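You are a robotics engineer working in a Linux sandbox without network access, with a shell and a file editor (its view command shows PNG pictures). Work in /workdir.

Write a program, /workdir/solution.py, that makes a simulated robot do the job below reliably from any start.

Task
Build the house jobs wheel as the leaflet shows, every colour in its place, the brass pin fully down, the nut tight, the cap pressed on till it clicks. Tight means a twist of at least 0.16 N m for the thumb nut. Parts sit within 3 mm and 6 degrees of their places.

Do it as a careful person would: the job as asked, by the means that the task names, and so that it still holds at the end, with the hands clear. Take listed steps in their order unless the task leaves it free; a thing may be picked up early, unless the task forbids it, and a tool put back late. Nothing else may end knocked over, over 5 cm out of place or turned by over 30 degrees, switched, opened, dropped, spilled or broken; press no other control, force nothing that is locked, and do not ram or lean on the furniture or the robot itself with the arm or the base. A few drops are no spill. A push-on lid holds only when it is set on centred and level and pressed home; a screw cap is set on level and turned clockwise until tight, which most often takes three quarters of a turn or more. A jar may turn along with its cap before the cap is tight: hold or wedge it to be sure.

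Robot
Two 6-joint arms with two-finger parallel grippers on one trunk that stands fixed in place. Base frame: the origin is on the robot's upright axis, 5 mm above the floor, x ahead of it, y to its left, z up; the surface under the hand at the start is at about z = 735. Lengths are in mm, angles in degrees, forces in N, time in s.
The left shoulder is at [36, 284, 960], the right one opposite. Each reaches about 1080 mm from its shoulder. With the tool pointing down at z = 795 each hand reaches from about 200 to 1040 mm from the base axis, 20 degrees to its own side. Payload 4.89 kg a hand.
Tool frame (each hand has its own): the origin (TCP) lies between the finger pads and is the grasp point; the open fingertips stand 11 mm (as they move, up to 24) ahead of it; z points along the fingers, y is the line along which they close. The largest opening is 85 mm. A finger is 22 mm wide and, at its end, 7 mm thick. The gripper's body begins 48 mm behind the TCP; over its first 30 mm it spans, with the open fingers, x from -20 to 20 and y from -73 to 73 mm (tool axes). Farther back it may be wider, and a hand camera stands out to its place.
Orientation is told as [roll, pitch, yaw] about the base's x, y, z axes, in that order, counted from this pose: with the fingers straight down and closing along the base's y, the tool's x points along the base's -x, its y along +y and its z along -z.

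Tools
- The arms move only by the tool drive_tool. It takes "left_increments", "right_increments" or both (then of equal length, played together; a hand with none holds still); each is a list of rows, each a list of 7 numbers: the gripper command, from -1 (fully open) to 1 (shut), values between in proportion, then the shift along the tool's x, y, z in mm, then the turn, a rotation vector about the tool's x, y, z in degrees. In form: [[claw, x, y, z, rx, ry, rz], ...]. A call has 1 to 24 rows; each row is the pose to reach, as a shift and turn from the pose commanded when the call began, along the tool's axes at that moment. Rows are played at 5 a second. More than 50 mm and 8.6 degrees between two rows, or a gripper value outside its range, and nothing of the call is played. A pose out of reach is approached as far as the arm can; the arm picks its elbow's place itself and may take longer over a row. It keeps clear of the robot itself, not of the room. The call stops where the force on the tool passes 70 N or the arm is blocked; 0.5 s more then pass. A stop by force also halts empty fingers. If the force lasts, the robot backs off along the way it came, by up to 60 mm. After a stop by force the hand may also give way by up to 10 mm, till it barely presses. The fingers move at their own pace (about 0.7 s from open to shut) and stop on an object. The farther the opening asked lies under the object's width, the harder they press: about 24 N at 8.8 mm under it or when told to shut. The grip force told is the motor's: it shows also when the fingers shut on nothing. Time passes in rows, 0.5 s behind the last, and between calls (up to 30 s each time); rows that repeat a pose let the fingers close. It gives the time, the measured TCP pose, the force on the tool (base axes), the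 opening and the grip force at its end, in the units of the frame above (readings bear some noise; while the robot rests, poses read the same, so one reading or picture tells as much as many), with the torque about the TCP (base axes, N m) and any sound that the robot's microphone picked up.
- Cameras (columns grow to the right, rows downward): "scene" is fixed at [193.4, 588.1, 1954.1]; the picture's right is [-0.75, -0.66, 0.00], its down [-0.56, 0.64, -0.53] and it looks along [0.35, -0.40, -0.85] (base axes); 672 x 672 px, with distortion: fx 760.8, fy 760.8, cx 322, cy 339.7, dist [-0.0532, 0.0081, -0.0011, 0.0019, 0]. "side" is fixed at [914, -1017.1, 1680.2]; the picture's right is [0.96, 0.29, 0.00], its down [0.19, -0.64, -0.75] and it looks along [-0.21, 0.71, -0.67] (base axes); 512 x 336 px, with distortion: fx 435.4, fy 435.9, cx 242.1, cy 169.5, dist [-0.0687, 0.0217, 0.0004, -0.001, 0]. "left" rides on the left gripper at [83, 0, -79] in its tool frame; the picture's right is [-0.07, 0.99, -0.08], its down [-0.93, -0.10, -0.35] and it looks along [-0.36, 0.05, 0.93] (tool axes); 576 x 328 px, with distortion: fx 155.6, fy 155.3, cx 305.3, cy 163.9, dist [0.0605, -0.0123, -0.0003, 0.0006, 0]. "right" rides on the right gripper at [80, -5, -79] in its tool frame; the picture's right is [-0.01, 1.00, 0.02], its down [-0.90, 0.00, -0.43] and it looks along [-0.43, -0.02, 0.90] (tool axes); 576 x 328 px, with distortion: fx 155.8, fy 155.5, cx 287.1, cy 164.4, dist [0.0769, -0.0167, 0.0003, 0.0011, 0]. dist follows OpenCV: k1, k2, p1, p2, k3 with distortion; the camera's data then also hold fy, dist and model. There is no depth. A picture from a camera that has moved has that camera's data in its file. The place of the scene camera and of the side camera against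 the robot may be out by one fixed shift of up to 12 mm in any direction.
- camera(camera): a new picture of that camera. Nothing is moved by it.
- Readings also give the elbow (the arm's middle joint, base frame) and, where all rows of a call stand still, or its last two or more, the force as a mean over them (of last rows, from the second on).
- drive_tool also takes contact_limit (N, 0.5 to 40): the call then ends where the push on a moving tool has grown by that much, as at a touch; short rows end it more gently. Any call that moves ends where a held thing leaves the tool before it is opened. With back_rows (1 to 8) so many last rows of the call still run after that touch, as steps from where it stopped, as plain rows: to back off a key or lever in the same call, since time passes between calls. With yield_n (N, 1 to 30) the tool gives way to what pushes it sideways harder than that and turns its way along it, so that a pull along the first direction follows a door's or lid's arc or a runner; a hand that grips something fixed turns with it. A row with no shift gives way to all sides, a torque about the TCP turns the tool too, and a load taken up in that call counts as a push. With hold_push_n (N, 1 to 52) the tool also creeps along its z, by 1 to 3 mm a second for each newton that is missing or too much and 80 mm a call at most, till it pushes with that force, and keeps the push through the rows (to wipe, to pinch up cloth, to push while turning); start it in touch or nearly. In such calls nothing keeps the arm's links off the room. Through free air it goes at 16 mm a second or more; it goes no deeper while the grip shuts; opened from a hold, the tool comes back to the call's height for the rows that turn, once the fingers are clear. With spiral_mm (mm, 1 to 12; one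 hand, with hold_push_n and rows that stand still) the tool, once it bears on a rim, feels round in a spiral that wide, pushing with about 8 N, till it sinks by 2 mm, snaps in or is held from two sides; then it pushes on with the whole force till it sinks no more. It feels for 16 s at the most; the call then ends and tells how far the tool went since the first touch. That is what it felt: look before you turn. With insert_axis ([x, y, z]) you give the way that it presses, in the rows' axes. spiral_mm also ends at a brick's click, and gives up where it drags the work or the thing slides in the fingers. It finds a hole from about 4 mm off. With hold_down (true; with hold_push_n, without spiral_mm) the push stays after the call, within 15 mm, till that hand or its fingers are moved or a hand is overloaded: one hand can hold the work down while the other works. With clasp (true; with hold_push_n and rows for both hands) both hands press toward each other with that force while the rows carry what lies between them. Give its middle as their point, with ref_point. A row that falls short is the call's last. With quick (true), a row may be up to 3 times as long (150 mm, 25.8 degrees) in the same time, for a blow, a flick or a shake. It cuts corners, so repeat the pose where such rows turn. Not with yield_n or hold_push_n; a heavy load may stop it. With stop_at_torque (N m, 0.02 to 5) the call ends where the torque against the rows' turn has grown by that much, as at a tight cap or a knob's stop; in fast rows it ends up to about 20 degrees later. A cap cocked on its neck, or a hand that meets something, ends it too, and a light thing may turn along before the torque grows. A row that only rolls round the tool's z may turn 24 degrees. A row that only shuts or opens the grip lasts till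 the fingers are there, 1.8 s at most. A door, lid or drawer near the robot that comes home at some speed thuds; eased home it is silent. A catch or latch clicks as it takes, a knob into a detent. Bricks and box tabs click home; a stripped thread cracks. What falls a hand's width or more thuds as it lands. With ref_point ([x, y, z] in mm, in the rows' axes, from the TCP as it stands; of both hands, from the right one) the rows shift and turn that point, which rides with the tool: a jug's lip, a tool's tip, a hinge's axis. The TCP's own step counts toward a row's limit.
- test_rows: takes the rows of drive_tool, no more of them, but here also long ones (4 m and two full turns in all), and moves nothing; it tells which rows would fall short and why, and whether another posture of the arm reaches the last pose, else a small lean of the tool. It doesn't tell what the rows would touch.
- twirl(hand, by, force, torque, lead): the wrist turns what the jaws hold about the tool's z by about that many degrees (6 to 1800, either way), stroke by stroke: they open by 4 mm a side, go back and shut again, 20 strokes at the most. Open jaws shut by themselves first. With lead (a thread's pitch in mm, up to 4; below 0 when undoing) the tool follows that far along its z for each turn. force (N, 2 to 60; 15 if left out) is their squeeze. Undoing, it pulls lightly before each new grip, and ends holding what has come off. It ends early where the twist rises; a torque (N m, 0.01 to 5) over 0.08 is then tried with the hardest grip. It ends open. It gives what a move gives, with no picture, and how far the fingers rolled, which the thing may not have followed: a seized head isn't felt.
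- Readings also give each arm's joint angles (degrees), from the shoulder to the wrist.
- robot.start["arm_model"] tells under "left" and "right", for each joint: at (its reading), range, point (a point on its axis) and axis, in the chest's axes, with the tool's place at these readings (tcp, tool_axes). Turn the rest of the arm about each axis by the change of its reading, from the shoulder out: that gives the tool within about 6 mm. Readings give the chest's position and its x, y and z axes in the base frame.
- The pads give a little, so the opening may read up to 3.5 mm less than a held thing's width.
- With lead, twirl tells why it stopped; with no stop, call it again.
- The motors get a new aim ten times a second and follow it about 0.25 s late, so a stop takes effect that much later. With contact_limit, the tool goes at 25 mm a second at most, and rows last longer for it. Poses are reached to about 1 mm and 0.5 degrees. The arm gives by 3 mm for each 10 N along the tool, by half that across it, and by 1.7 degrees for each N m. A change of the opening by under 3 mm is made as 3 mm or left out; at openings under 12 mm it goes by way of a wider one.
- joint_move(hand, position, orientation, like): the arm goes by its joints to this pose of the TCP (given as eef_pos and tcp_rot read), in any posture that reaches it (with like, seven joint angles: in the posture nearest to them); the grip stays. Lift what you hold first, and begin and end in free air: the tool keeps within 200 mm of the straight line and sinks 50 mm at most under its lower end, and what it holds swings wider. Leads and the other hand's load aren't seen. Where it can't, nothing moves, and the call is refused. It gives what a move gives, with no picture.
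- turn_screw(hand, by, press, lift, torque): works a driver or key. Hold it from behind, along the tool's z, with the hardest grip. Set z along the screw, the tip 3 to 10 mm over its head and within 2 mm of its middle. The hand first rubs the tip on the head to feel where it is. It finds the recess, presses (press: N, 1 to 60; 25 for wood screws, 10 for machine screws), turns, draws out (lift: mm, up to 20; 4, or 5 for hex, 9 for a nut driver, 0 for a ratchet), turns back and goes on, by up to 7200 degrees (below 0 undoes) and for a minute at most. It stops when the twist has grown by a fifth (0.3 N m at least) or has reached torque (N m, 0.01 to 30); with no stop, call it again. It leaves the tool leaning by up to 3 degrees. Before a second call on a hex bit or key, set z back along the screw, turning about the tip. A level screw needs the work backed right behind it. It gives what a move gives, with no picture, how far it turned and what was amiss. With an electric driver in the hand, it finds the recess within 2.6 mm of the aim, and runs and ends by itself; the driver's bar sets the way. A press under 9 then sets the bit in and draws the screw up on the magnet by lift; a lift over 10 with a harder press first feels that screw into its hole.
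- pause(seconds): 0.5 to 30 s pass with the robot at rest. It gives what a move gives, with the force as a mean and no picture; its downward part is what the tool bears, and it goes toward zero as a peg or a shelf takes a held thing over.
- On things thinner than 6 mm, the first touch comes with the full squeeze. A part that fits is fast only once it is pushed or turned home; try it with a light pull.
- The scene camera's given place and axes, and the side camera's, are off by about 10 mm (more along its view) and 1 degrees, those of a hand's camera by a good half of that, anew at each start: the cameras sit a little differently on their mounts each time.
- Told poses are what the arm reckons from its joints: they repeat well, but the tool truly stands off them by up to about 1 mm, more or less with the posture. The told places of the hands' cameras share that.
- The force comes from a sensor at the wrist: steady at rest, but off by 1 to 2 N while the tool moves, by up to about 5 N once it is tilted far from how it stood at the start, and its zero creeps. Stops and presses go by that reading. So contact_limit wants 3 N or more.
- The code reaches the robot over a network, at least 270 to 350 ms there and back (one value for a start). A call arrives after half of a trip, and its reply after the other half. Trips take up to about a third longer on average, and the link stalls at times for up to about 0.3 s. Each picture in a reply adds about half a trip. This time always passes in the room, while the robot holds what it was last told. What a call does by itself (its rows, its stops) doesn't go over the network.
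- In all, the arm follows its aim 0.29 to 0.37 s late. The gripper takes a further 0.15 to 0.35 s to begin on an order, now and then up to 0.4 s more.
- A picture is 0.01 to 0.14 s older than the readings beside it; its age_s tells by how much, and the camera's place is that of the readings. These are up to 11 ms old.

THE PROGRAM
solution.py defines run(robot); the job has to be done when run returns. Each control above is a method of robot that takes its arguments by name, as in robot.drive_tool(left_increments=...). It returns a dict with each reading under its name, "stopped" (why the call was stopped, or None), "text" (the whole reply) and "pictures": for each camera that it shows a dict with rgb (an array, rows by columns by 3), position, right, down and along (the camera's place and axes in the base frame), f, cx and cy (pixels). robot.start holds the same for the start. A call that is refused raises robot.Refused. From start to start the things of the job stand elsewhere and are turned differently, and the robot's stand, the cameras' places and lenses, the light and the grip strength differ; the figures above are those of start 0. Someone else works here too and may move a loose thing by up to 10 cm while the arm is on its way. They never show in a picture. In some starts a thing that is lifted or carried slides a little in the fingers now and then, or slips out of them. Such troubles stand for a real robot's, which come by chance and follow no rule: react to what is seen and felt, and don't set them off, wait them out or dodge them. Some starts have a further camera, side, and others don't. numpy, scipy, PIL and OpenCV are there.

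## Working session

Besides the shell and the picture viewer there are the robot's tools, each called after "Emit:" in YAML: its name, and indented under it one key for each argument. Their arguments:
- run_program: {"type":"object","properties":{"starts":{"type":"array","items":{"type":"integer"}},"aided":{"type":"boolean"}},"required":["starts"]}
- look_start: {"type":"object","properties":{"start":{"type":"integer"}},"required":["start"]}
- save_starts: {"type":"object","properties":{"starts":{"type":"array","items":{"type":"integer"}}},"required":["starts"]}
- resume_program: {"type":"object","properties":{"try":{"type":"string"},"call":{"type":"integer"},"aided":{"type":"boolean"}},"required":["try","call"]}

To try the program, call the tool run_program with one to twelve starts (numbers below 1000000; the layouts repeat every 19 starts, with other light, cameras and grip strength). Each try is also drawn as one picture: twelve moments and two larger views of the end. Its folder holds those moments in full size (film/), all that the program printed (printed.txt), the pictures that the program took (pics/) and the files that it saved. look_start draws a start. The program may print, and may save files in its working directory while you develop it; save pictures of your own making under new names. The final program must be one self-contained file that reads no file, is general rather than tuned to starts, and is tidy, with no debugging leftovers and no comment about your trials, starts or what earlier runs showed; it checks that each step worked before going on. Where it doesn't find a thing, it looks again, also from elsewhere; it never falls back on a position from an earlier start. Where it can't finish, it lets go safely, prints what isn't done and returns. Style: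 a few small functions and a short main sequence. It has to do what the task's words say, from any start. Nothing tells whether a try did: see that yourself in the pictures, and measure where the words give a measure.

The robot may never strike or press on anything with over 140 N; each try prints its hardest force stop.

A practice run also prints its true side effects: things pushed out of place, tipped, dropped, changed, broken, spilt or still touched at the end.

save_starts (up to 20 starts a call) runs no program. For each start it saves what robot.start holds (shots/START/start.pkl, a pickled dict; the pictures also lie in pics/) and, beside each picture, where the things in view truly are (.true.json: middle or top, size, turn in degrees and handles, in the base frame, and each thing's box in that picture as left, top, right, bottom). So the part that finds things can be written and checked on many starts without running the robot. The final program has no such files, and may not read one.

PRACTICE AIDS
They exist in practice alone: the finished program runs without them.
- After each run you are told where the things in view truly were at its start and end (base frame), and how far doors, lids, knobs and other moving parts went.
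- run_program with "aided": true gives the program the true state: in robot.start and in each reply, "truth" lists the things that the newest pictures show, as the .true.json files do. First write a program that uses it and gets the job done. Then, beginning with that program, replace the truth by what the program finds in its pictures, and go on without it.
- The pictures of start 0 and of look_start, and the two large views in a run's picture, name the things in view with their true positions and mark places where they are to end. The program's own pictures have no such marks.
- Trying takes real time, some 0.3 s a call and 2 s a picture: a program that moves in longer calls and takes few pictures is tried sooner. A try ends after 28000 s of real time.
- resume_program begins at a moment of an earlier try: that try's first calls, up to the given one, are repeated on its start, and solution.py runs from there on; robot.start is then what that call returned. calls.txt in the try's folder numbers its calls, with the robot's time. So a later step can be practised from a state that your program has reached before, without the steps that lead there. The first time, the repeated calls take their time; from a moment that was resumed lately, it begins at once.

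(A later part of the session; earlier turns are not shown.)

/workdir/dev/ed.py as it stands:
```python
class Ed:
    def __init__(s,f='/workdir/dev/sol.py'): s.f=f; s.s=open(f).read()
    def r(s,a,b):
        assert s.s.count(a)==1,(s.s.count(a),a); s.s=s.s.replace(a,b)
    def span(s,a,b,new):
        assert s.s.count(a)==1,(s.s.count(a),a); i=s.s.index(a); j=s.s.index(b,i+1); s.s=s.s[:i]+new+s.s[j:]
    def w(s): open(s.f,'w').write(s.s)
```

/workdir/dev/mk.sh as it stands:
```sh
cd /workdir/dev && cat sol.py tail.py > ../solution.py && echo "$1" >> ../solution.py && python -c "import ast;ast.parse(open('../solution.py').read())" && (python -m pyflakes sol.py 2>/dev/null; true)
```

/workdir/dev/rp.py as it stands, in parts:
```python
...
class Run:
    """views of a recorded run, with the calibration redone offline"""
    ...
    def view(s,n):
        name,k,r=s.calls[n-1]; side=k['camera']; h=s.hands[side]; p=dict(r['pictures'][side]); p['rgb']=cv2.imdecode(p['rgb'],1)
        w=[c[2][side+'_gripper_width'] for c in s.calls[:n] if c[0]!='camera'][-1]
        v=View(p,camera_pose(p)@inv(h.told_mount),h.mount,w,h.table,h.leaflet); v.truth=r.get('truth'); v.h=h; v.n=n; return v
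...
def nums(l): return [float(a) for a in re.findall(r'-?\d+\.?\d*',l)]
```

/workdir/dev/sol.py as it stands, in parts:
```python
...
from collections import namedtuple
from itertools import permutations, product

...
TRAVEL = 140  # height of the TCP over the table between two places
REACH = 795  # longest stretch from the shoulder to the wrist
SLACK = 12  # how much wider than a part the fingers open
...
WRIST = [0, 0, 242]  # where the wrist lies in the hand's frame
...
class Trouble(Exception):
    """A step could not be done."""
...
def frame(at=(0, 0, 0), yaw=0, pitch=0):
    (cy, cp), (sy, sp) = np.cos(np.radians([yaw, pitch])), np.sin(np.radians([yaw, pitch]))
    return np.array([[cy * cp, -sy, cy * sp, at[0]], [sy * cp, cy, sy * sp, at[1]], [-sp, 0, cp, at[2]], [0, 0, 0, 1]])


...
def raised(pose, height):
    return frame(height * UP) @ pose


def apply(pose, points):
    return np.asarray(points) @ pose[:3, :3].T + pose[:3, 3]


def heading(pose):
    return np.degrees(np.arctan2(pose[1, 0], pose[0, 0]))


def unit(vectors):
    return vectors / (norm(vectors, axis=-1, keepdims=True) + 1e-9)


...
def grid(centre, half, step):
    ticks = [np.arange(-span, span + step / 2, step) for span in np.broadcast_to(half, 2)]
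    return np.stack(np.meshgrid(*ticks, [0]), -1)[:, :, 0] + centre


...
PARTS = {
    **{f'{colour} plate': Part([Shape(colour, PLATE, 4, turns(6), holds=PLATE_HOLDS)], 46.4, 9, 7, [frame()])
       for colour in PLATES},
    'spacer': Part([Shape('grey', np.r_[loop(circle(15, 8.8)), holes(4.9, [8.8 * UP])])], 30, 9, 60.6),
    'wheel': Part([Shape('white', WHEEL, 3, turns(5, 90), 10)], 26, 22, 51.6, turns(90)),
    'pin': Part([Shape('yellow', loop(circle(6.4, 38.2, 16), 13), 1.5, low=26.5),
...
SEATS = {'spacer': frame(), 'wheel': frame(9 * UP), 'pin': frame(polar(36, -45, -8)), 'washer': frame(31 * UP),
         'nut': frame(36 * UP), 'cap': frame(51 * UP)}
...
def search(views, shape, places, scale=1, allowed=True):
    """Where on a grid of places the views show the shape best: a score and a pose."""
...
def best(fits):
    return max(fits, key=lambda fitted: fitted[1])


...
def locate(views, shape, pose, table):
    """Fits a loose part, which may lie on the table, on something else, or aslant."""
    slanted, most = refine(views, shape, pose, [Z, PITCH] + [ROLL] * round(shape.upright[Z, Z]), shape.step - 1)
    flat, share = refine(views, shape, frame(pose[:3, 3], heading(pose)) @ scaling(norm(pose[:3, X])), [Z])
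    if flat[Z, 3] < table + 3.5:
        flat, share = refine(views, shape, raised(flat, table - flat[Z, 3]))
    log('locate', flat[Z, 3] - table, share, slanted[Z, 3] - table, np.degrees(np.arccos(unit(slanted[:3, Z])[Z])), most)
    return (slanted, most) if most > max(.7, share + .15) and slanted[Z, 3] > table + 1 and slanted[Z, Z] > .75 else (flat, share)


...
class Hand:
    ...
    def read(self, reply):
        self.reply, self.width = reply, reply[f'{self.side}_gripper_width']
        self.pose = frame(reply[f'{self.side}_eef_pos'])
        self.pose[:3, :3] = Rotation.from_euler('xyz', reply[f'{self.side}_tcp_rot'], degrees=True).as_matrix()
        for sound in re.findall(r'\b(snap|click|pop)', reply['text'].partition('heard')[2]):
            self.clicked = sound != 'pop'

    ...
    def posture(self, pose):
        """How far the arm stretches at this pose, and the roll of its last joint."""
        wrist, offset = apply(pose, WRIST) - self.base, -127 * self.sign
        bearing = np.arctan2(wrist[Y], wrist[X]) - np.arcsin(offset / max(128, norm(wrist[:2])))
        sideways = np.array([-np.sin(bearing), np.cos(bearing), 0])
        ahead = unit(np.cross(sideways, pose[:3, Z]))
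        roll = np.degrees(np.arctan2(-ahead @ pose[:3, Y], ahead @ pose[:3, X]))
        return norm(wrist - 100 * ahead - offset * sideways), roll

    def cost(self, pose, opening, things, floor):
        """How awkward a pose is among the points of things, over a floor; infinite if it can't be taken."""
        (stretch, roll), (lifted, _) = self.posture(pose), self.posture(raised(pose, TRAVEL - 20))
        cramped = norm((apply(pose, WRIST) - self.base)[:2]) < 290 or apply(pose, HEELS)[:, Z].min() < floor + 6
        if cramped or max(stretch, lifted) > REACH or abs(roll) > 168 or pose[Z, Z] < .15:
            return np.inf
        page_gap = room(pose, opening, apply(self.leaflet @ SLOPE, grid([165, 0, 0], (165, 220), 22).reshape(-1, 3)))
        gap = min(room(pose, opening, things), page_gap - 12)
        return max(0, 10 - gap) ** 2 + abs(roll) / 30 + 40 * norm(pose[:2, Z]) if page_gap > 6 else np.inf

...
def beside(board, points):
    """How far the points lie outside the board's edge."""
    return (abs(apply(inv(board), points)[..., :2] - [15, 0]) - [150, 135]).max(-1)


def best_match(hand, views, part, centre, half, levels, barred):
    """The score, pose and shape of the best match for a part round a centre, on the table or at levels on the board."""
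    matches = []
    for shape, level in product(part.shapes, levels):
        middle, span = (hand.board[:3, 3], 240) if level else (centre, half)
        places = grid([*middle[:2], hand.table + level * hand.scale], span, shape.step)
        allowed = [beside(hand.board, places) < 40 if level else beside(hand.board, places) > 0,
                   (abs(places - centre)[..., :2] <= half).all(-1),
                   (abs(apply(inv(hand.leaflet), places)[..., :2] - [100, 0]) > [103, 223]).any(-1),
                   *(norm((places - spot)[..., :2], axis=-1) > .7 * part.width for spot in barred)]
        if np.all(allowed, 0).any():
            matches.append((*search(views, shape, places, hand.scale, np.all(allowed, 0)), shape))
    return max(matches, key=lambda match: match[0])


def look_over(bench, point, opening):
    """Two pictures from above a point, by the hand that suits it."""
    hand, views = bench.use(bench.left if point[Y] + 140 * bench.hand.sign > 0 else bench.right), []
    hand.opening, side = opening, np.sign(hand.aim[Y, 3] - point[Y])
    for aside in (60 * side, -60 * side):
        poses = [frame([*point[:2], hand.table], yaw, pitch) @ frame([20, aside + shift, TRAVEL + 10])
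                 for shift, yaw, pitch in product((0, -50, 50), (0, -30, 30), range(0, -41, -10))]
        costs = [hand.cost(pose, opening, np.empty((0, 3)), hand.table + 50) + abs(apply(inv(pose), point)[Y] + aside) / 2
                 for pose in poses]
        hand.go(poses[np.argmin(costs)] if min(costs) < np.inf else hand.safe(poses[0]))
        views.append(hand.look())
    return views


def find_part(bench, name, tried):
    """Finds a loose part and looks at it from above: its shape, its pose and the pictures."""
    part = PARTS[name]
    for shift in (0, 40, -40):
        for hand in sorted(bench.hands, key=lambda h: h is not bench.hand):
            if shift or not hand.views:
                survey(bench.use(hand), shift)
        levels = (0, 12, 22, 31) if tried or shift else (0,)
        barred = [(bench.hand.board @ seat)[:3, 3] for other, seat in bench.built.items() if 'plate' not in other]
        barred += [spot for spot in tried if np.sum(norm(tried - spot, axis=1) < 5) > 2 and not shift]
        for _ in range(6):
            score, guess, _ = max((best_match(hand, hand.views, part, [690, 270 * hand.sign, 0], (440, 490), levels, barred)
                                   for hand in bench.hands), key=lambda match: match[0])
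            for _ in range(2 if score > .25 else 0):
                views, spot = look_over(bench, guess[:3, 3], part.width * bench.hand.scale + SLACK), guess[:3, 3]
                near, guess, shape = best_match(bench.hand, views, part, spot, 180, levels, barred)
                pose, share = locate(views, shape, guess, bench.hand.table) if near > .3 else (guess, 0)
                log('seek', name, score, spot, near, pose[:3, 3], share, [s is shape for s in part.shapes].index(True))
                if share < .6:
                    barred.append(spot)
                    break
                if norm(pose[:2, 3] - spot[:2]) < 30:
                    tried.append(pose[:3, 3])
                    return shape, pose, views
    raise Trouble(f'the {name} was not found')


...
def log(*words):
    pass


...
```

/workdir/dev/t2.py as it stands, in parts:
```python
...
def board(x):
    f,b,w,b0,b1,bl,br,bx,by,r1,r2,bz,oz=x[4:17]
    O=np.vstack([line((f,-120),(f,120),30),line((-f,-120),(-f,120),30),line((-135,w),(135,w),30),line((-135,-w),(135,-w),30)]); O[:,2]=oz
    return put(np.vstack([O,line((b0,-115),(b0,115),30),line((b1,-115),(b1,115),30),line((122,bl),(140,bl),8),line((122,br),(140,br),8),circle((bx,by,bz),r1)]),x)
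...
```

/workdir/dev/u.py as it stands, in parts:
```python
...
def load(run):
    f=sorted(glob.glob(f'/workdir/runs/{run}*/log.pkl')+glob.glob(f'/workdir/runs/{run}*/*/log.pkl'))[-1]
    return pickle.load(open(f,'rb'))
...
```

View /workdir/v/a.png

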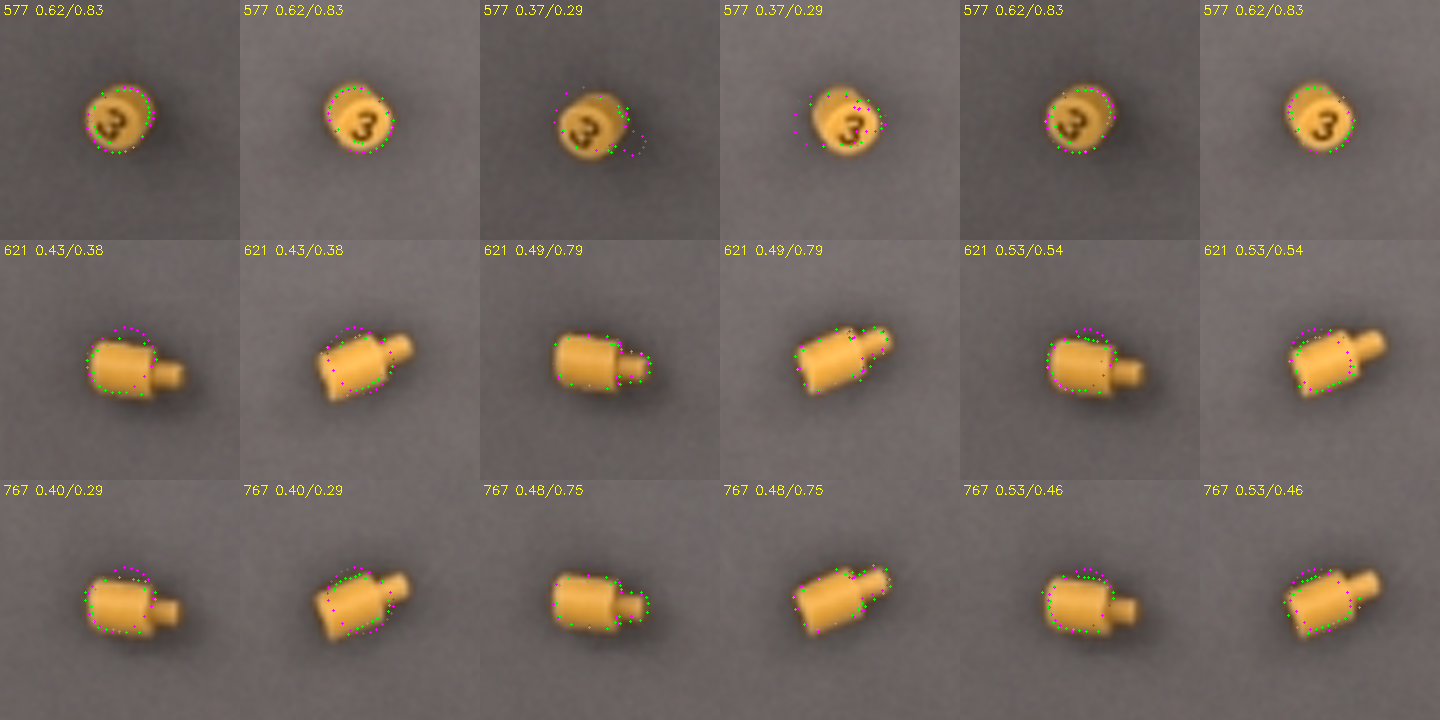

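```bash
cd /workdir; p(){ awk -v a=$2 -v b=$3 '$1>=a && $1<=b' runs/022_start$1/log.txt | cut -c1-190; echo; }; p 68 553 560; p 75 418 425; p 69 72 90; p 69 570 625; grep -E "calibrated|seek" runs/022_start70/log.txt | head -14 | cut -c1-150; grep locate runs/022_start70/log.txt | head -24 | awk '{printf "%s/%s ", $5,$6}'
```

```text
 555  1167 locate 0.00 0.88 1.33 0.38 0.88
 555  1167 seek yellow peg 0.65 [ 502.   -294.    741.88] 0.68 [ 501.06 -293.37  741.88] 0.88 1
 555  1167 plan 56.16 2.98 (89.39 60.00 16.48)
 557  1173 locate 0.00 0.88 1.25 2.74 0.88
 557  1173   truth-part [0.29 0.91 0.59] [501.0, -286.0, 753.0] yaw 180.00 tilt 90
 559  1178     > r contac=4 [501.1, -276.3, 772.5] F [-2.4, -2.4, 2.8] Tz 0.29 w 33.30 stopped in row 12: CONTACT
 559  1178 SETUP the fingers met something
 559  1178 ===== yellow peg

 420   844 locate 0.00 0.88 0.79 1.82 0.92
 420   844 seek blue peg 0.65 [ 396.   -118.    745.61] 0.72 [ 396.27 -116.67  744.46] 0.88 1
 420   844 plan 57.85 2.46 (-152.50 60.00 -49.77)
 421   849     > l [381.7, -136.5, 887.0] F [1.0, -2.0, -3.2] Tz 0.29 w 30.40 left hand out of reach, approached as far as the arm can: row 16 (row 16: the arm would meet the other arm
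 422   849 locate 0.00 0.88 0.77 1.90 0.92
 422   849   truth-part [-0.29 -0.73  0.38] [391.0, -120.0, 754.0] yaw 117.00 tilt 90
 423   851     > l [381.7, -136.6, 887.1] F [1.0, -2.2, -3.3] Tz 0.31 w 30.40 left hand out of reach, approached as far as the arm can: row 1 (row 1: the arm would meet the other arm
 424   852     > l contac=4 [381.7, -136.6, 887.1] F [0.8, -2.0, -3.2] Tz 0.29 w 30.40 left hand out of reach, approached as far as the arm can: row 1 (row 1: the arm would meet the other ar
 424   852 SETUP the fingers met something
 424   852 ===== blue peg

  74   145 locate 0.00 1.00 -0.91 1.16 1.00
  74   145 seek teal plate 0.61 [898.   448.   730.97] 0.60 [899.73 447.34 730.97] 1.00 0
  74   145 plan 4.14 1.26 (48.24 -0.00 0.00)
  76   151 locate 0.00 1.00 -0.08 0.87 1.00
  76   151   truth-part [-0.23 -0.26 -0.37] [892.0, 454.0, 735.0] yaw -132.00 tilt 0
  78   156     > l contac=4 [899.8, 447.1, 758.7] F [-0.7, 0.7, 0.9] Tz 0.00 w 57.20 stopped in row 12: CONTACT
  78   156 TROUBLE the fingers met something
  78   156 ===== teal plate
  82   168 locate 0.00 0.98 -1.01 1.59 1.00
  82   168 seek teal plate 0.61 [898.   448.   730.97] 0.61 [940.77 411.33 730.97] 0.98 0
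  86   175 locate 0.00 0.97 -0.29 1.14 1.00
  86   175 seek teal plate 0.61 [942.   412.   730.97] 0.60 [940.42 411.43 730.97] 0.97 0
  86   175 plan 10.36 7.95 (31.85 -0.00 0.00)
  88   181 locate 0.00 0.98 -0.09 0.76 0.98
  88   181   truth-part [ 0.   -0.31 -0.37] [933.0, 418.0, 735.0] yaw -132.00 tilt 0

 572  1209 locate 0.00 0.75 1.02 3.19 0.83
 572  1209   truth-part [-0.43 -0.2  -0.11] [417.0, -168.0, 748.0] yaw -45.00 tilt 180
 578  1226     > r [514.4, 395.4, 816.9] F [1.3, 0.7, 2.1] Tz 0.19 w 19.60 the right forearm leant on something, up to 65 N | hardest press of base, trunk or arm so far: 32 N | stops so far:
 579  1228     > r [514.3, 395.3, 817.0] F [1.2, 0.5, 2.4] Tz 0.18 w 32.00 the right forearm leant on something, up to 12 N | hardest press of base, trunk or arm so far: 32 N | stops so far:
 579  1228 TROUBLE stopped in row 12 (right hand): the arm was blocked (forearm on something outside); the commanded pose is now the measured one
 579  1228 ===== yellow peg
 580  1232     > r [708.7, 111.0, 920.6] F [-0.7, -0.5, -0.6] Tz -0.03 w 85.20 the right forearm leant on something, up to 12 N | hardest press of base, trunk or arm so far: 32 N | stops so 
 582  1235     > r [724.2, -169.2, 920.9] F [0.3, -0.2, 0.3] Tz -0.03 w 85.20 hardest press of base, trunk or arm so far: 32 N | stops so far: 1
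 584  1238     > r [804.9, -360.9, 920.4] F [-1.4, -0.9, -0.5] Tz -0.01 w 85.20 hardest press of base, trunk or arm so far: 32 N | stops so far: 1
 586  1240     > r [640.6, -358.1, 921.6] F [-0.3, 0.4, -0.3] Tz -0.03 w 85.20 hardest press of base, trunk or arm so far: 32 N | stops so far: 1
 588  1244     > r [560.1, -89.1, 920.8] F [-0.3, 0.0, 0.3] Tz -0.02 w 85.20 hardest press of base, trunk or arm so far: 32 N | stops so far: 1
 590  1246     > r [420.0, 51.5, 921.8] F [1.0, -0.4, 0.6] Tz -0.04 w 85.20 hardest press of base, trunk or arm so far: 32 N | stops so far: 1
 592  1250     > r [419.9, -318.3, 922.1] F [-0.2, -0.6, 0.6] Tz -0.03 w 85.20 hardest press of base, trunk or arm so far: 32 N | stops so far: 1
 594  1253     > r [430.0, -462.3, 1032.1] F [0.6, 0.9, 0.0] Tz -0.03 w 85.20 hardest press of base, trunk or arm so far: 32 N | stops so far: 1
 595  1256     > l [708.0, 111.3, 920.7] F [-0.7, 0.4, 0.2] Tz -0.01 w 85.20 hardest press of base, trunk or arm so far: 32 N | stops so far: 1
 597  1259     > l [722.1, 391.6, 920.0] F [0.6, -0.2, 0.0] Tz 0.01 w 85.20 hardest press of base, trunk or arm so far: 32 N | stops so far: 1
 599  1262     > l [832.0, 581.8, 920.4] F [-0.4, -0.1, 0.3] Tz 0.01 w 85.20 hardest press of base, trunk or arm so far: 32 N | stops so far: 1
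 601  1265     > l [639.6, 580.4, 920.6] F [0.5, 0.5, -0.3] Tz 0.01 w 85.20 hardest press of base, trunk or arm so far: 32 N | stops so far: 1
 603  1268     > l [559.9, 310.7, 921.1] F [0.3, 0.6, 0.2] Tz 0.01 w 85.20 hardest press of base, trunk or arm so far: 32 N | stops so far: 1
 605  1271     > l [420.2, 170.2, 921.5] F [0.2, 0.5, -0.1] Tz 0.01 w 85.20 hardest press of base, trunk or arm so far: 32 N | stops so far: 1
 607  1274     > l [419.4, 540.4, 921.4] F [-0.2, -0.2, 0.6] Tz 0.01 w 85.20 hardest press of base, trunk or arm so far: 32 N | stops so far: 1
 609  1286     > l [495.5, 431.6, 881.1] F [-0.2, 0.8, -0.2] Tz 0.01 w 32.00 hardest press of base, trunk or arm so far: 32 N | stops so far: 1
 611  1288     > l [528.1, 310.0, 880.9] F [-0.1, 1.1, 0.0] Tz 0.01 w 32.00 hardest press of base, trunk or arm so far: 32 N | stops so far: 1
 612  1288 locate 0.00 0.83 -0.88 1.66 0.79
 612  1288 seek yellow peg 0.57 [508.   370.   730.97] 0.62 [507.45 369.98 730.97] 0.83 1
 612  1288 plan 57.94 2.69 (-89.26 55.00 -0.00)
 613  1296     > l [507.5, 354.3, 810.9] F [1.9, 2.7, 2.8] Tz 0.22 w 32.00 hardest press of base, trunk or arm so far: 32 N | stops so far: 1
 614  1296 locate 0.00 0.83 -0.72 0.06 0.83
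 614  1296   truth-part [ 0.67 -0.03  0.45] [508.0, 376.0, 741.0] yaw 0.00 tilt 90
 615  1298     > l [506.9, 355.0, 800.0] F [2.0, 2.5, 2.8] Tz 0.24 w 32.00 hardest press of base, trunk or arm so far: 32 N | stops so far: 1
 616  1301     > l contac=4 [507.1, 355.0, 755.6] F [1.8, 3.0, 2.7] Tz 0.22 w 32.00 hardest press of base, trunk or arm so far: 32 N | stops so far: 1
 617  1303     > l [507.1, 355.0, 755.6] F [1.6, 2.9, 2.7] Tz 0.19 w 19.60 hardest press of base, trunk or arm so far: 32 N | stops so far: 1
 618  1308     > l [636.8, 115.1, 874.7] F [0.2, 0.8, 0.3] Tz 0.00 w 19.60 hardest press of base, trunk or arm so far: 32 N | stops so far: 1
 619  1308 board 1.00 [ 0.39  0.6  -0.03]
 619  1308 wheel 0.99 [-0.12  0.38  0.98]
 620  1311     > l [583.0, 135.2, 811.8] F [-0.2, -0.6, 1.1] Tz 0.05 w 19.60 hardest press of base, trunk or arm so far: 32 N | stops so far: 1
 621  1311 in hand 0.88 [-0.04  0.    0.    0.    0.    0.  ]
 621  1311   truth-held [ 1.02 -0.03  0.32] [598.0, 130.0, 791.0] yaw 97.00 tilt 0
 622  1313     > l [583.0, 135.2, 805.8] F [0.1, 0.0, 1.2] Tz 0.00 w 19.60 hardest press of base, trunk or arm so far: 32 N | stops so far: 1
 623  1315     > l contac=4 [582.8, 135.5, 793.5] F [-0.4, 0.0, 4.6] Tz 0.02 w 19.60 hardest press of base, trunk or arm so far: 32 N | stops so far: 1
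 623  1315 sink 1.35
 624  1316     > l contac=4 [582.8, 135.4, 792.1] F [-0.5, 0.1, 5.6] Tz 0.01 w 19.60 hardest press of base, trunk or arm so far: 32 N | stops so far: 1
 624  1316 sink 1.95
 624  1316 home [-0.06  0.23  0.95]
 625  1319     > l [582.8, 135.4, 792.5] F [0.0, 0.1, 1.2] Tz 0.00 w 32.00 hardest press of base, trunk or arm so far: 32 N | stops so far: 1

  19    35 calibrated 0.69 0.19 [699.32  12.51 755.14] -10.08 1.0016 [-2.58 -2.68  3.76 -0.1  -0.75  0.04]
  37    76 calibrated 0.69 0.91 [699.43  12.24 755.41] -9.94 1.0005 [-2.93 -2.67  3.51 -0.1  -0.66 -0.03]
  74   152 calibrated 0.70 0.94 [699.77  12.33 755.48] -10.04 1.0028 [ 0.9   9.38 -0.87 -0.47 -0.42 -0.14]
  92   189 seek teal plate 0.52 [726.   248.   741.45] 0.59 [727.74 249.26 741.45] 1.00 0
 113   229 seek purple plate 0.59 [466.   204.   741.45] 0.62 [463.54 202.97 741.45] 0.98 0
 154   307 seek purple plate 0.53 [595.84  79.93 753.48] 0.55 [592.08  80.28 758.58] 1.00 0
 176   354 seek orange plate 0.50 [810.   216.   741.45] 0.56 [817.22 238.7  741.45] 1.00 0
 198   400 seek black plate 0.66 [934.   208.   741.45] 0.62 [936.99 207.4  741.45] 0.98 0
 220   443 seek spacer 0.93 [ 706.   -442.    741.41] 0.87 [ 705.85 -441.83  741.41] 1.00 0
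 242   483 seek wheel 0.77 [ 730.   -304.    741.41] 0.87 [ 731.04 -304.66  741.41] 1.00 0
 263   525 seek pin 0.74 [ 653.5  -475.    741.41] 0.78 [ 653.45 -475.01  741.41] 0.88 0
 286   574 seek washer 0.92 [ 512.   -286.    741.41] 0.87 [ 512.37 -284.73  741.41] 1.00 0
 307   615 seek nut 0.58 [ 910.   -566.    741.41] 0.56 [ 910.33 -566.89  741.41] 0.94 0
 374   828 seek cap 0.91 [ 464.5  -443.5   741.41] 0.87 [ 462.73 -442.45  741.41] 1.00 0
1.00/-0.35 0.98/-0.06 0.98/-0.31 1.00/-0.38 0.68/17.17 0.58/17.14 1.00/0.23 1.00/0.57 0.98/-0.10 0.98/-0.20 1.00/-1.04 1.00/-0.62 1.00/-0.39 1.00/-0.35 0.88/-0.26 0.88/-0.18 1.00/-0.40 1.00/-0.46 0.94/-1.72 0.94/-0.38 1.00/-1.29 1.00/0.03 1.00/0.55 0.96/0.30 
```

```bash
cd /workdir/dev; cat > t67.py <<'E'
from rp import *
import os
def knuckle(h,pose):
    wrist, offset = apply(pose, WRIST) - h.base, -127 * h.sign
    bearing = np.arctan2(wrist[Y], wrist[X]) - np.arcsin(offset / max(128, norm(wrist[:2])))
    sideways = np.array([-np.sin(bearing), np.cos(bearing), 0])
    ahead = unit(np.cross(sideways, pose[:3, Z]))
    return wrist+h.base-100*ahead, wrist+h.base-100*ahead-offset*sideways
r=Run('022_start69'); h=r.hands['right']
for i in (577,578):
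    h.read(r.calls[i-1][2]); print(h.pose[:3,3],h.reply['right_tcp_rot'],h.pose[:3,2],apply(h.pose,WRIST),knuckle(h,h.pose),h.reply['right_elbow'],h.table)
print(r.calls[577][2]['text'][-700:]); print([l for l in r.log if l.startswith(' 570')]); print(h.leaflet[:3,3],heading(h.leaflet))
am=r.start['arm_model']['right']; print(np.array(am['point'])+r.start['chest position'],am['tcp'])
low=[]
for d in sorted(glob.glob('/workdir/runs/019*_start*')+glob.glob('/workdir/runs/02[12]*_start*')):
    r=Run(os.path.basename(d)); m=(999,)
    for i,(nm,k,rep) in enumerate(r.calls):
        if nm!='camera':
            h=r.hands['left' if 'left_increments' in k else 'right']; h.read(rep); m=min(m,(round(knuckle(h,h.pose)[0][Z]-h.table),i+1))
    low.append((os.path.basename(d)[-11:],m))
    if any('leant' in l for l in r.log): print('LEANT',d)
print(low)
E
OMP_NUM_THREADS=1 python t67.py
```

```text
[489.7 249.4 872.4] [-1.8, 51.9, -74.7] [ 0.24 -0.75  0.62] [ 547.26   67.81 1021.65] (array([469.88,  14.79, 986.98]), array([541.66, -89.98, 986.98])) [305.9, -246.9, 1260.9] 731.4684
[514.4 395.4 816.9] [63.6, 37.8, -9.2] [ 0.13 -0.93  0.35] [544.85 170.88 901.92] (array([502.33, 133.84, 819.33]), array([585.76,  38.09, 819.33])) [363.9, -150.9, 1084.0] 731.4684
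1]
right_eef_pos: [514.4, 395.4, 816.9]
right_tcp_rot: [63.6, 37.8, -9.2]
right_ft_force: [1.3, 0.7, 2.1]
right_torque: [-0.39, 0.12, 0.19]
right_gripper_width: 19.6
right_grip_force: 38.8
right_joint angles: [40.5, 73.0, 0.0, 59.5, 187.7, 38.1, 102.3]
right_elbow: [363.9, -150.9, 1084.0]
right joints allow a turn about the tool's z of: [70.0, -270.0]
the right forearm leant on something, up to 65 N
chest position: [-0.1, 0.0, 960.1]
chest axes: [[1.0, 0.0, 0.0001], [0.0, 1.0, 0.0], [-0.0001, 0.0, 1.0]]
hardest press of base, trunk or arm so far: 32 N
stops so far: 1
stopped in row 12 (right hand): the arm was blocked (forearm on something outside); the commanded pose is now the measured one
[]
[877.2   76.83 734.96] -5.51
[[  60.  -420.   959.9]
 [  84.3 -284.2  959.9]
 [  84.3 -284.2  959.9]
 [ 163.4 -431.4 1372. ]
 [ 534.4 -497.6 1264.3]
 [ 556.7 -372.6 1264.3]
 [ 655.3 -390.2 1164.5]] [655.5, -390.3, 62.5]
LEANT /workdir/runs/022_start69
[('019_start55', (216, 254)), ('019_start57', (215, 22)), ('019_start58', (217, 40)), ('019_start59', (211, 22)), ('019_start60', (172, 323)), ('019_start61', (212, 253)), ('019_start62', (215, 22)), ('019_start63', (211, 22)), ('019_start64', (211, 58)), ('019_start65', (193, 424)), ('019_start66', (217, 22)), ('019_start67', (216, 22)), ('021_start57', (99, 723)), ('021_start59', (201, 208)), ('021_start60', (131, 258)), ('021_start62', (178, 207)), ('021_start65', (134, 214)), ('022_start68', (173, 377)), ('022_start69', (88, 578)), ('022_start70', (175, 450)), ('022_start71', (191, 431)), ('022_start73', (169, 206)), ('022_start75', (181, 382)), ('022_start81', (138, 466)), ('022_start91', (69, 571))]
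```

```bash
cd /workdir/dev; cat > e62.py <<'E'
from ed import Ed
e=Ed()
e.r('''"""How far the arm stretches at this pose, and the roll of its last joint."""''','''"""How far the arm stretches at this pose, the roll of its last joint, and the height of the forearm's end."""''')
e.r('''        return norm(wrist - 100 * ahead - offset * sideways), roll
''','''        forearm = wrist - 100 * ahead - offset * sideways
        return norm(forearm), roll, self.base[Z] + forearm[Z] - self.table
''')
e.r('''        (stretch, roll), (lifted, _) = self.posture(pose), self.posture(raised(pose, TRAVEL - 20))
''','''        (stretch, roll, forearm), lifted = self.posture(pose), self.posture(raised(pose, TRAVEL - 20))[0]
''')
e.r("if cramped or max(stretch, lifted) > REACH or abs(roll) > 168 or pose[Z, Z] < .15:","if cramped or max(stretch, lifted) > REACH or abs(roll) > 168 or forearm < 145 or pose[Z, Z] < .15:")
e.span('def best_match(','def look_over(','''def matches(hand, views, part, centre, half, levels, barred):
    """The score, pose and shape of the best match round a centre for each of a part's shapes on each level."""
    for shape, level in product(part.shapes, levels):
        middle, span = (hand.board[:3, 3], 240) if level else (centre, half)
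        places = grid([*middle[:2], hand.table + level * hand.scale], span, shape.step)
        allowed = [beside(hand.board, places) < 40 if level else beside(hand.board, places) > 0,
                   (abs(places - centre)[..., :2] <= half).all(-1),
                   (abs(apply(inv(hand.leaflet), places)[..., :2] - [100, 0]) > [103, 223]).any(-1),
                   *(norm((places - spot)[..., :2], axis=-1) > .7 * part.width for spot in barred)]
        if np.all(allowed, 0).any():
            score, pose = search(views, shape, places, hand.scale, np.all(allowed, 0))
            yield score * (.85 if level else 1), pose, shape


def identify(hand, views, part, spot, levels, barred):
    """The shape and the pose that fit a part near a spot best, or None."""
    fits = []
    for score, guess, shape in matches(hand, views, part, spot, 180, levels, barred):
        pose, share = locate(views, shape, guess, hand.table) if score > .28 else (guess, 0)
        log('  match', score, pose[:3, 3], share, [s is shape for s in part.shapes].index(True))
        if share > .6:
            fits.append(((shape, pose), score * share * (1 + .15 * shape.upright[Z, Z])))
    return best(fits)[0] if fits else None


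''')
e.span('''            score, guess, _ = max((best_match(''','''    raise Trouble(f'the {name} was not found')''','''            rough = [matches(hand, hand.views, part, [690, 270 * hand.sign, 0], (440, 490), levels, barred)
                     for hand in bench.hands]
            score, pose, _ = max(chain(*rough), key=lambda match: match[0])
            for _ in range(2 if score > .23 else 0):
                views, spot = look_over(bench, pose[:3, 3], part.width * bench.hand.scale + SLACK), pose[:3, 3]
                found = identify(bench.hand, views, part, spot, levels, barred)
                log('seek', name, score, spot, found and (found[1][:3, 3], [s is found[0] for s in part.shapes].index(True)))
                if not found:
                    barred.append(spot)
                    break
                shape, pose = found
                if norm(pose[:2, 3] - spot[:2]) < 30:
                    tried.append(pose[:3, 3])
                    return shape, pose, views
''')
e.r("from itertools import permutations, product","from itertools import chain, permutations, product")
e.r('''    log('locate', flat[Z, 3] - table, share, slanted[Z, 3] - table, np.degrees(np.arccos(unit(slanted[:3, Z])[Z])), most)
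''','''    log('    locate', flat[Z, 3] - table, share, slanted[Z, 3] - table, np.degrees(np.arccos(unit(slanted[:3, Z])[Z])), most)
''')
e.w()
E
python e62.py; cat > t68.py <<'E'
from rp import *
import os,sys
# replay the look_over pairs through identify and compare with what was chosen before
for d in sorted(glob.glob('/workdir/runs/'+sys.argv[1])):
    d=os.path.basename(d); r=Run(d); name=None; out=[]; cnt=0; T=0
    for l in r.log:
        if '=====' in l: again=name==l.split('===== ')[1]; name=l.split('===== ')[1]
        if ' seek ' in l and ('peg' in name or name=='pin' or again):
            x=nums(l); n=int(x[0]); views=[r.view(n-2),r.view(n)]; h=views[0].h; part=PARTS[name]
            barred=[(h.board@s)[:3,3] for s in (SEATS['pin'],frame())] if 'peg' in name else []
            t=time.time(); f=identify(h,views,part,np.array(x[3:6]),(0,12,22,31) if again else (0,),barred); cnt+=1; T=max(T,time.time()-t)
            k=f and [s is f[0] for s in part.shapes].index(True)
            if bool(f)!=(x[-2]>=.6) or f and (k!=x[-1] or norm(f[1][:3,3]-x[7:10])>1.5): out.append(f'   {n} {name} was {x[7:]} now {f and (f[1][:3,3],k)}')
    print(d,cnt,'%.0fs'%T); print('\n'.join(out)) if out else 0
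E
(OMP_NUM_THREADS=1 timeout 560 python t68.py '022_start7*' > o0.txt 2>&1 &  OMP_NUM_THREADS=1 timeout 560 python t68.py '021_*' > o1.txt 2>&1; wait); cat o0.txt o1.txt | cut -c1-170
```

```text
022_start70 29 3s
   621 yellow peg was [750.01, -532.83, 741.41, 0.58, 2.0] now (array([ 752.58, -532.62,  741.4 ]), 1)
   631 yellow peg was [750.95, -520.94, 741.41, 0.62, 1.0] now (array([ 752.94, -533.23,  741.4 ]), 1)
   637 yellow peg was [750.2, -533.5, 741.41, 0.58, 2.0] now (array([ 752.98, -533.34,  741.4 ]), 1)
   647 yellow peg was [750.95, -520.73, 741.41, 0.58, 1.0] now (array([ 752.78, -533.16,  741.4 ]), 1)
   705 yellow peg was [716.36, 17.76, 760.36, 0.28, 1.0] now (array([704.76,  11.44, 779.63]), 2)
   767 yellow peg was [750.57, -531.29, 741.41, 0.5, 2.0] now (array([ 752.61, -531.87,  741.4 ]), 1)
022_start71 14 2s
022_start73 12 3s
022_start75 11 2s
021_start57 12 1s
021_start59 22 2s
   511 green peg was [468.12, -72.24, 742.01, 0.25, 0.0] now (array([472.28, -67.  , 742.01]), 2)
   515 green peg was [465.75, -69.14, 742.01, 0.25, 0.0] now (array([471.93, -67.11, 742.01]), 2)
   519 green peg was [467.81, -72.97, 742.01, 0.21, 0.0] now (array([472.12, -67.01, 742.01]), 2)
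   523 green peg was [465.86, -68.08, 742.01, 0.29, 0.0] now (array([472.02, -67.39, 742.01]), 2)
   527 green peg was [466.8, -71.05, 742.01, 0.33, 0.0] now (array([472.07, -67.25, 742.01]), 2)
   560 green peg was [469.48, -67.2, 742.54, 0.29, 0.0] now (array([470.55, -67.38, 742.54]), 2)
   564 green peg was [463.38, -59.28, 742.54, 0.21, 1.0] now (array([470.25, -67.46, 742.54]), 2)
   568 green peg was [480.18, -61.47, 742.54, 0.17, 1.0] now (array([470.42, -67.68, 742.54]), 2)
   572 green peg was [482.0, -80.0, 742.54, 0.0, 1.0] now (array([470.6 , -67.27, 742.54]), 2)
   605 green peg was [470.63, -70.99, 742.01, 0.12, 0.0] now (array([471.5 , -67.43, 742.01]), 2)
   609 green peg was [481.85, -71.15, 742.01, 0.17, 1.0] now (array([471.33, -67.67, 742.01]), 2)
   613 green peg was [477.2, -56.55, 742.01, 0.21, 1.0] now (array([471.35, -67.6 , 742.01]), 2)
   617 green peg was [475.78, -56.0, 742.01, 0.21, 1.0] now (array([471.34, -67.39, 742.01]), 2)
021_start60 11 1s
021_start62 11 1s
021_start65 11 1s
```

```bash
cd /workdir/dev; cat > e63.py <<'E'
from ed import Ed
e=Ed()
e.r('''        if share > .6:
            fits.append''','''        if share > .6 and all(norm(pose[:2, 3] - other[:2]) > .7 * part.width for other in barred):
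            fits.append''')
e.r('''        for _ in range(6):
            rough = [matches(hand, hand.views, part, [690, 270 * hand.sign, 0], (440, 490), levels, barred)''','''        empty = []
        for _ in range(6):
            rough = [matches(hand, hand.views, part, [690, 270 * hand.sign, 0], (440, 490), levels, barred + empty)''')
e.r("barred.append(spot)","empty.append(spot)")
e.w()
E
python e63.py; sh mk.sh; sed -n '/^def matches/,/^def see_board/p' sol.py
```

```text
def matches(hand, views, part, centre, half, levels, barred):
    """The score, pose and shape of the best match round a centre for each of a part's shapes on each level."""
    for shape, level in product(part.shapes, levels):
        middle, span = (hand.board[:3, 3], 240) if level else (centre, half)
        places = grid([*middle[:2], hand.table + level * hand.scale], span, shape.step)
        allowed = [beside(hand.board, places) < 40 if level else beside(hand.board, places) > 0,
                   (abs(places - centre)[..., :2] <= half).all(-1),
                   (abs(apply(inv(hand.leaflet), places)[..., :2] - [100, 0]) > [103, 223]).any(-1),
                   *(norm((places - spot)[..., :2], axis=-1) > .7 * part.width for spot in barred)]
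        if np.all(allowed, 0).any():
            score, pose = search(views, shape, places, hand.scale, np.all(allowed, 0))
            yield score * (.85 if level else 1), pose, shape


def identify(hand, views, part, spot, levels, barred):
    """The shape and the pose that fit a part near a spot best, or None."""
    fits = []
    for score, guess, shape in matches(hand, views, part, spot, 180, levels, barred):
        pose, share = locate(views, shape, guess, hand.table) if score > .28 else (guess, 0)
        log('  match', score, pose[:3, 3], share, [s is shape for s in part.shapes].index(True))
        if share > .6 and all(norm(pose[:2, 3] - other[:2]) > .7 * part.width for other in barred):
            fits.append(((shape, pose), score * share * (1 + .15 * shape.upright[Z, Z])))
    return best(fits)[0] if fits else None


def look_over(bench, point, opening):
    """Two pictures from above a point, by the hand that suits it."""
    hand, views = bench.use(bench.left if point[Y] + 140 * bench.hand.sign > 0 else bench.right), []
    hand.opening, side = opening, np.sign(hand.aim[Y, 3] - point[Y])
    for aside in (60 * side, -60 * side):
        poses = [frame([*point[:2], hand.table], yaw, pitch) @ frame([20, aside + shift, TRAVEL + 10])
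                 for shift, yaw, pitch in product((0, -50, 50), (0, -30, 30), range(0, -41, -10))]
        costs = [hand.cost(pose, opening, np.empty((0, 3)), hand.table + 50) + abs(apply(inv(pose), point)[Y] + aside) / 2
                 for pose in poses]
        hand.go(poses[np.argmin(costs)] if min(costs) < np.inf else hand.safe(poses[0]))
        views.append(hand.look())
    return views


def find_part(bench, name, tried):
    """Finds a loose part and looks at it from above: its shape, its pose and the pictures."""
    part = PARTS[name]
    for shift in (0, 40, -40):
        for hand in sorted(bench.hands, key=lambda h: h is not bench.hand):
            if shift or not hand.views:
                survey(bench.use(hand), shift)
        levels = (0, 12, 22, 31) if tried or shift else (0,)
        barred = [(bench.hand.board @ seat)[:3, 3] for other, seat in bench.built.items() if 'plate' not in other]
        barred += [spot for spot in tried if np.sum(norm(tried - spot, axis=1) < 5) > 2 and not shift]
        empty = []
        for _ in range(6):
            rough = [matches(hand, hand.views, part, [690, 270 * hand.sign, 0], (440, 490), levels, barred + empty)
                     for hand in bench.hands]
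            score, pose, _ = max(chain(*rough), key=lambda match: match[0])
            for _ in range(2 if score > .23 else 0):
                views, spot = look_over(bench, pose[:3, 3], part.width * bench.hand.scale + SLACK), pose[:3, 3]
                found = identify(bench.hand, views, part, spot, levels, barred)
                log('seek', name, score, spot, found and (found[1][:3, 3], [s is found[0] for s in part.shapes].index(True)))
                if not found:
                    empty.append(spot)
                    break
                shape, pose = found
                if norm(pose[:2, 3] - spot[:2]) < 30:
                    tried.append(pose[:3, 3])
                    return shape, pose, views
    raise Trouble(f'the {name} was not found')


def see_board(hand, yaw, load=None):
```

```bash
cd /workdir; ls shots | tr '\n' ' '; cat > dev/t69.py <<'E'
import json,glob
for d in sorted(glob.glob('/workdir/shots/*'),key=lambda s:int(s.split('/')[-1])):
    seen=set()
    for f in glob.glob(d+'/pics/*.true.json'):
        j=json.load(open(f)); T=j if isinstance(j,list) else j.get('things',j)
        for t in T:
            if t.get('tilt',0)>3: seen.add((t['name'],t['tilt'],tuple(t['centre'])))
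    if seen: print(d.split('/')[-1],seen)
E
python dev/t69.py
```

```text
0 1 10 11 12 13 14 15 16 17 18 19 2 20 21 22 23 24 25 26 27 28 29 3 30 31 32 33 34 35 36 37 4 5 53 6 7 8 9 10 {('peg holder', 90, (727.0, -222.0, 758.0))}
11 {('peg holder', 90, (588.0, -328.0, 766.0))}
14 {('peg holder', 180, (575.0, -254.0, 742.0))}
15 {('room peg', 90, (624.0, -204.0, 749.0))}
29 {('peg holder', 90, (727.0, -222.0, 758.0))}
30 {('peg holder', 90, (588.0, -328.0, 766.0))}
33 {('peg holder', 180, (575.0, -254.0, 742.0))}
34 {('room peg', 90, (624.0, -204.0, 749.0))}
53 {('room peg', 90, (624.0, -204.0, 749.0))}
```

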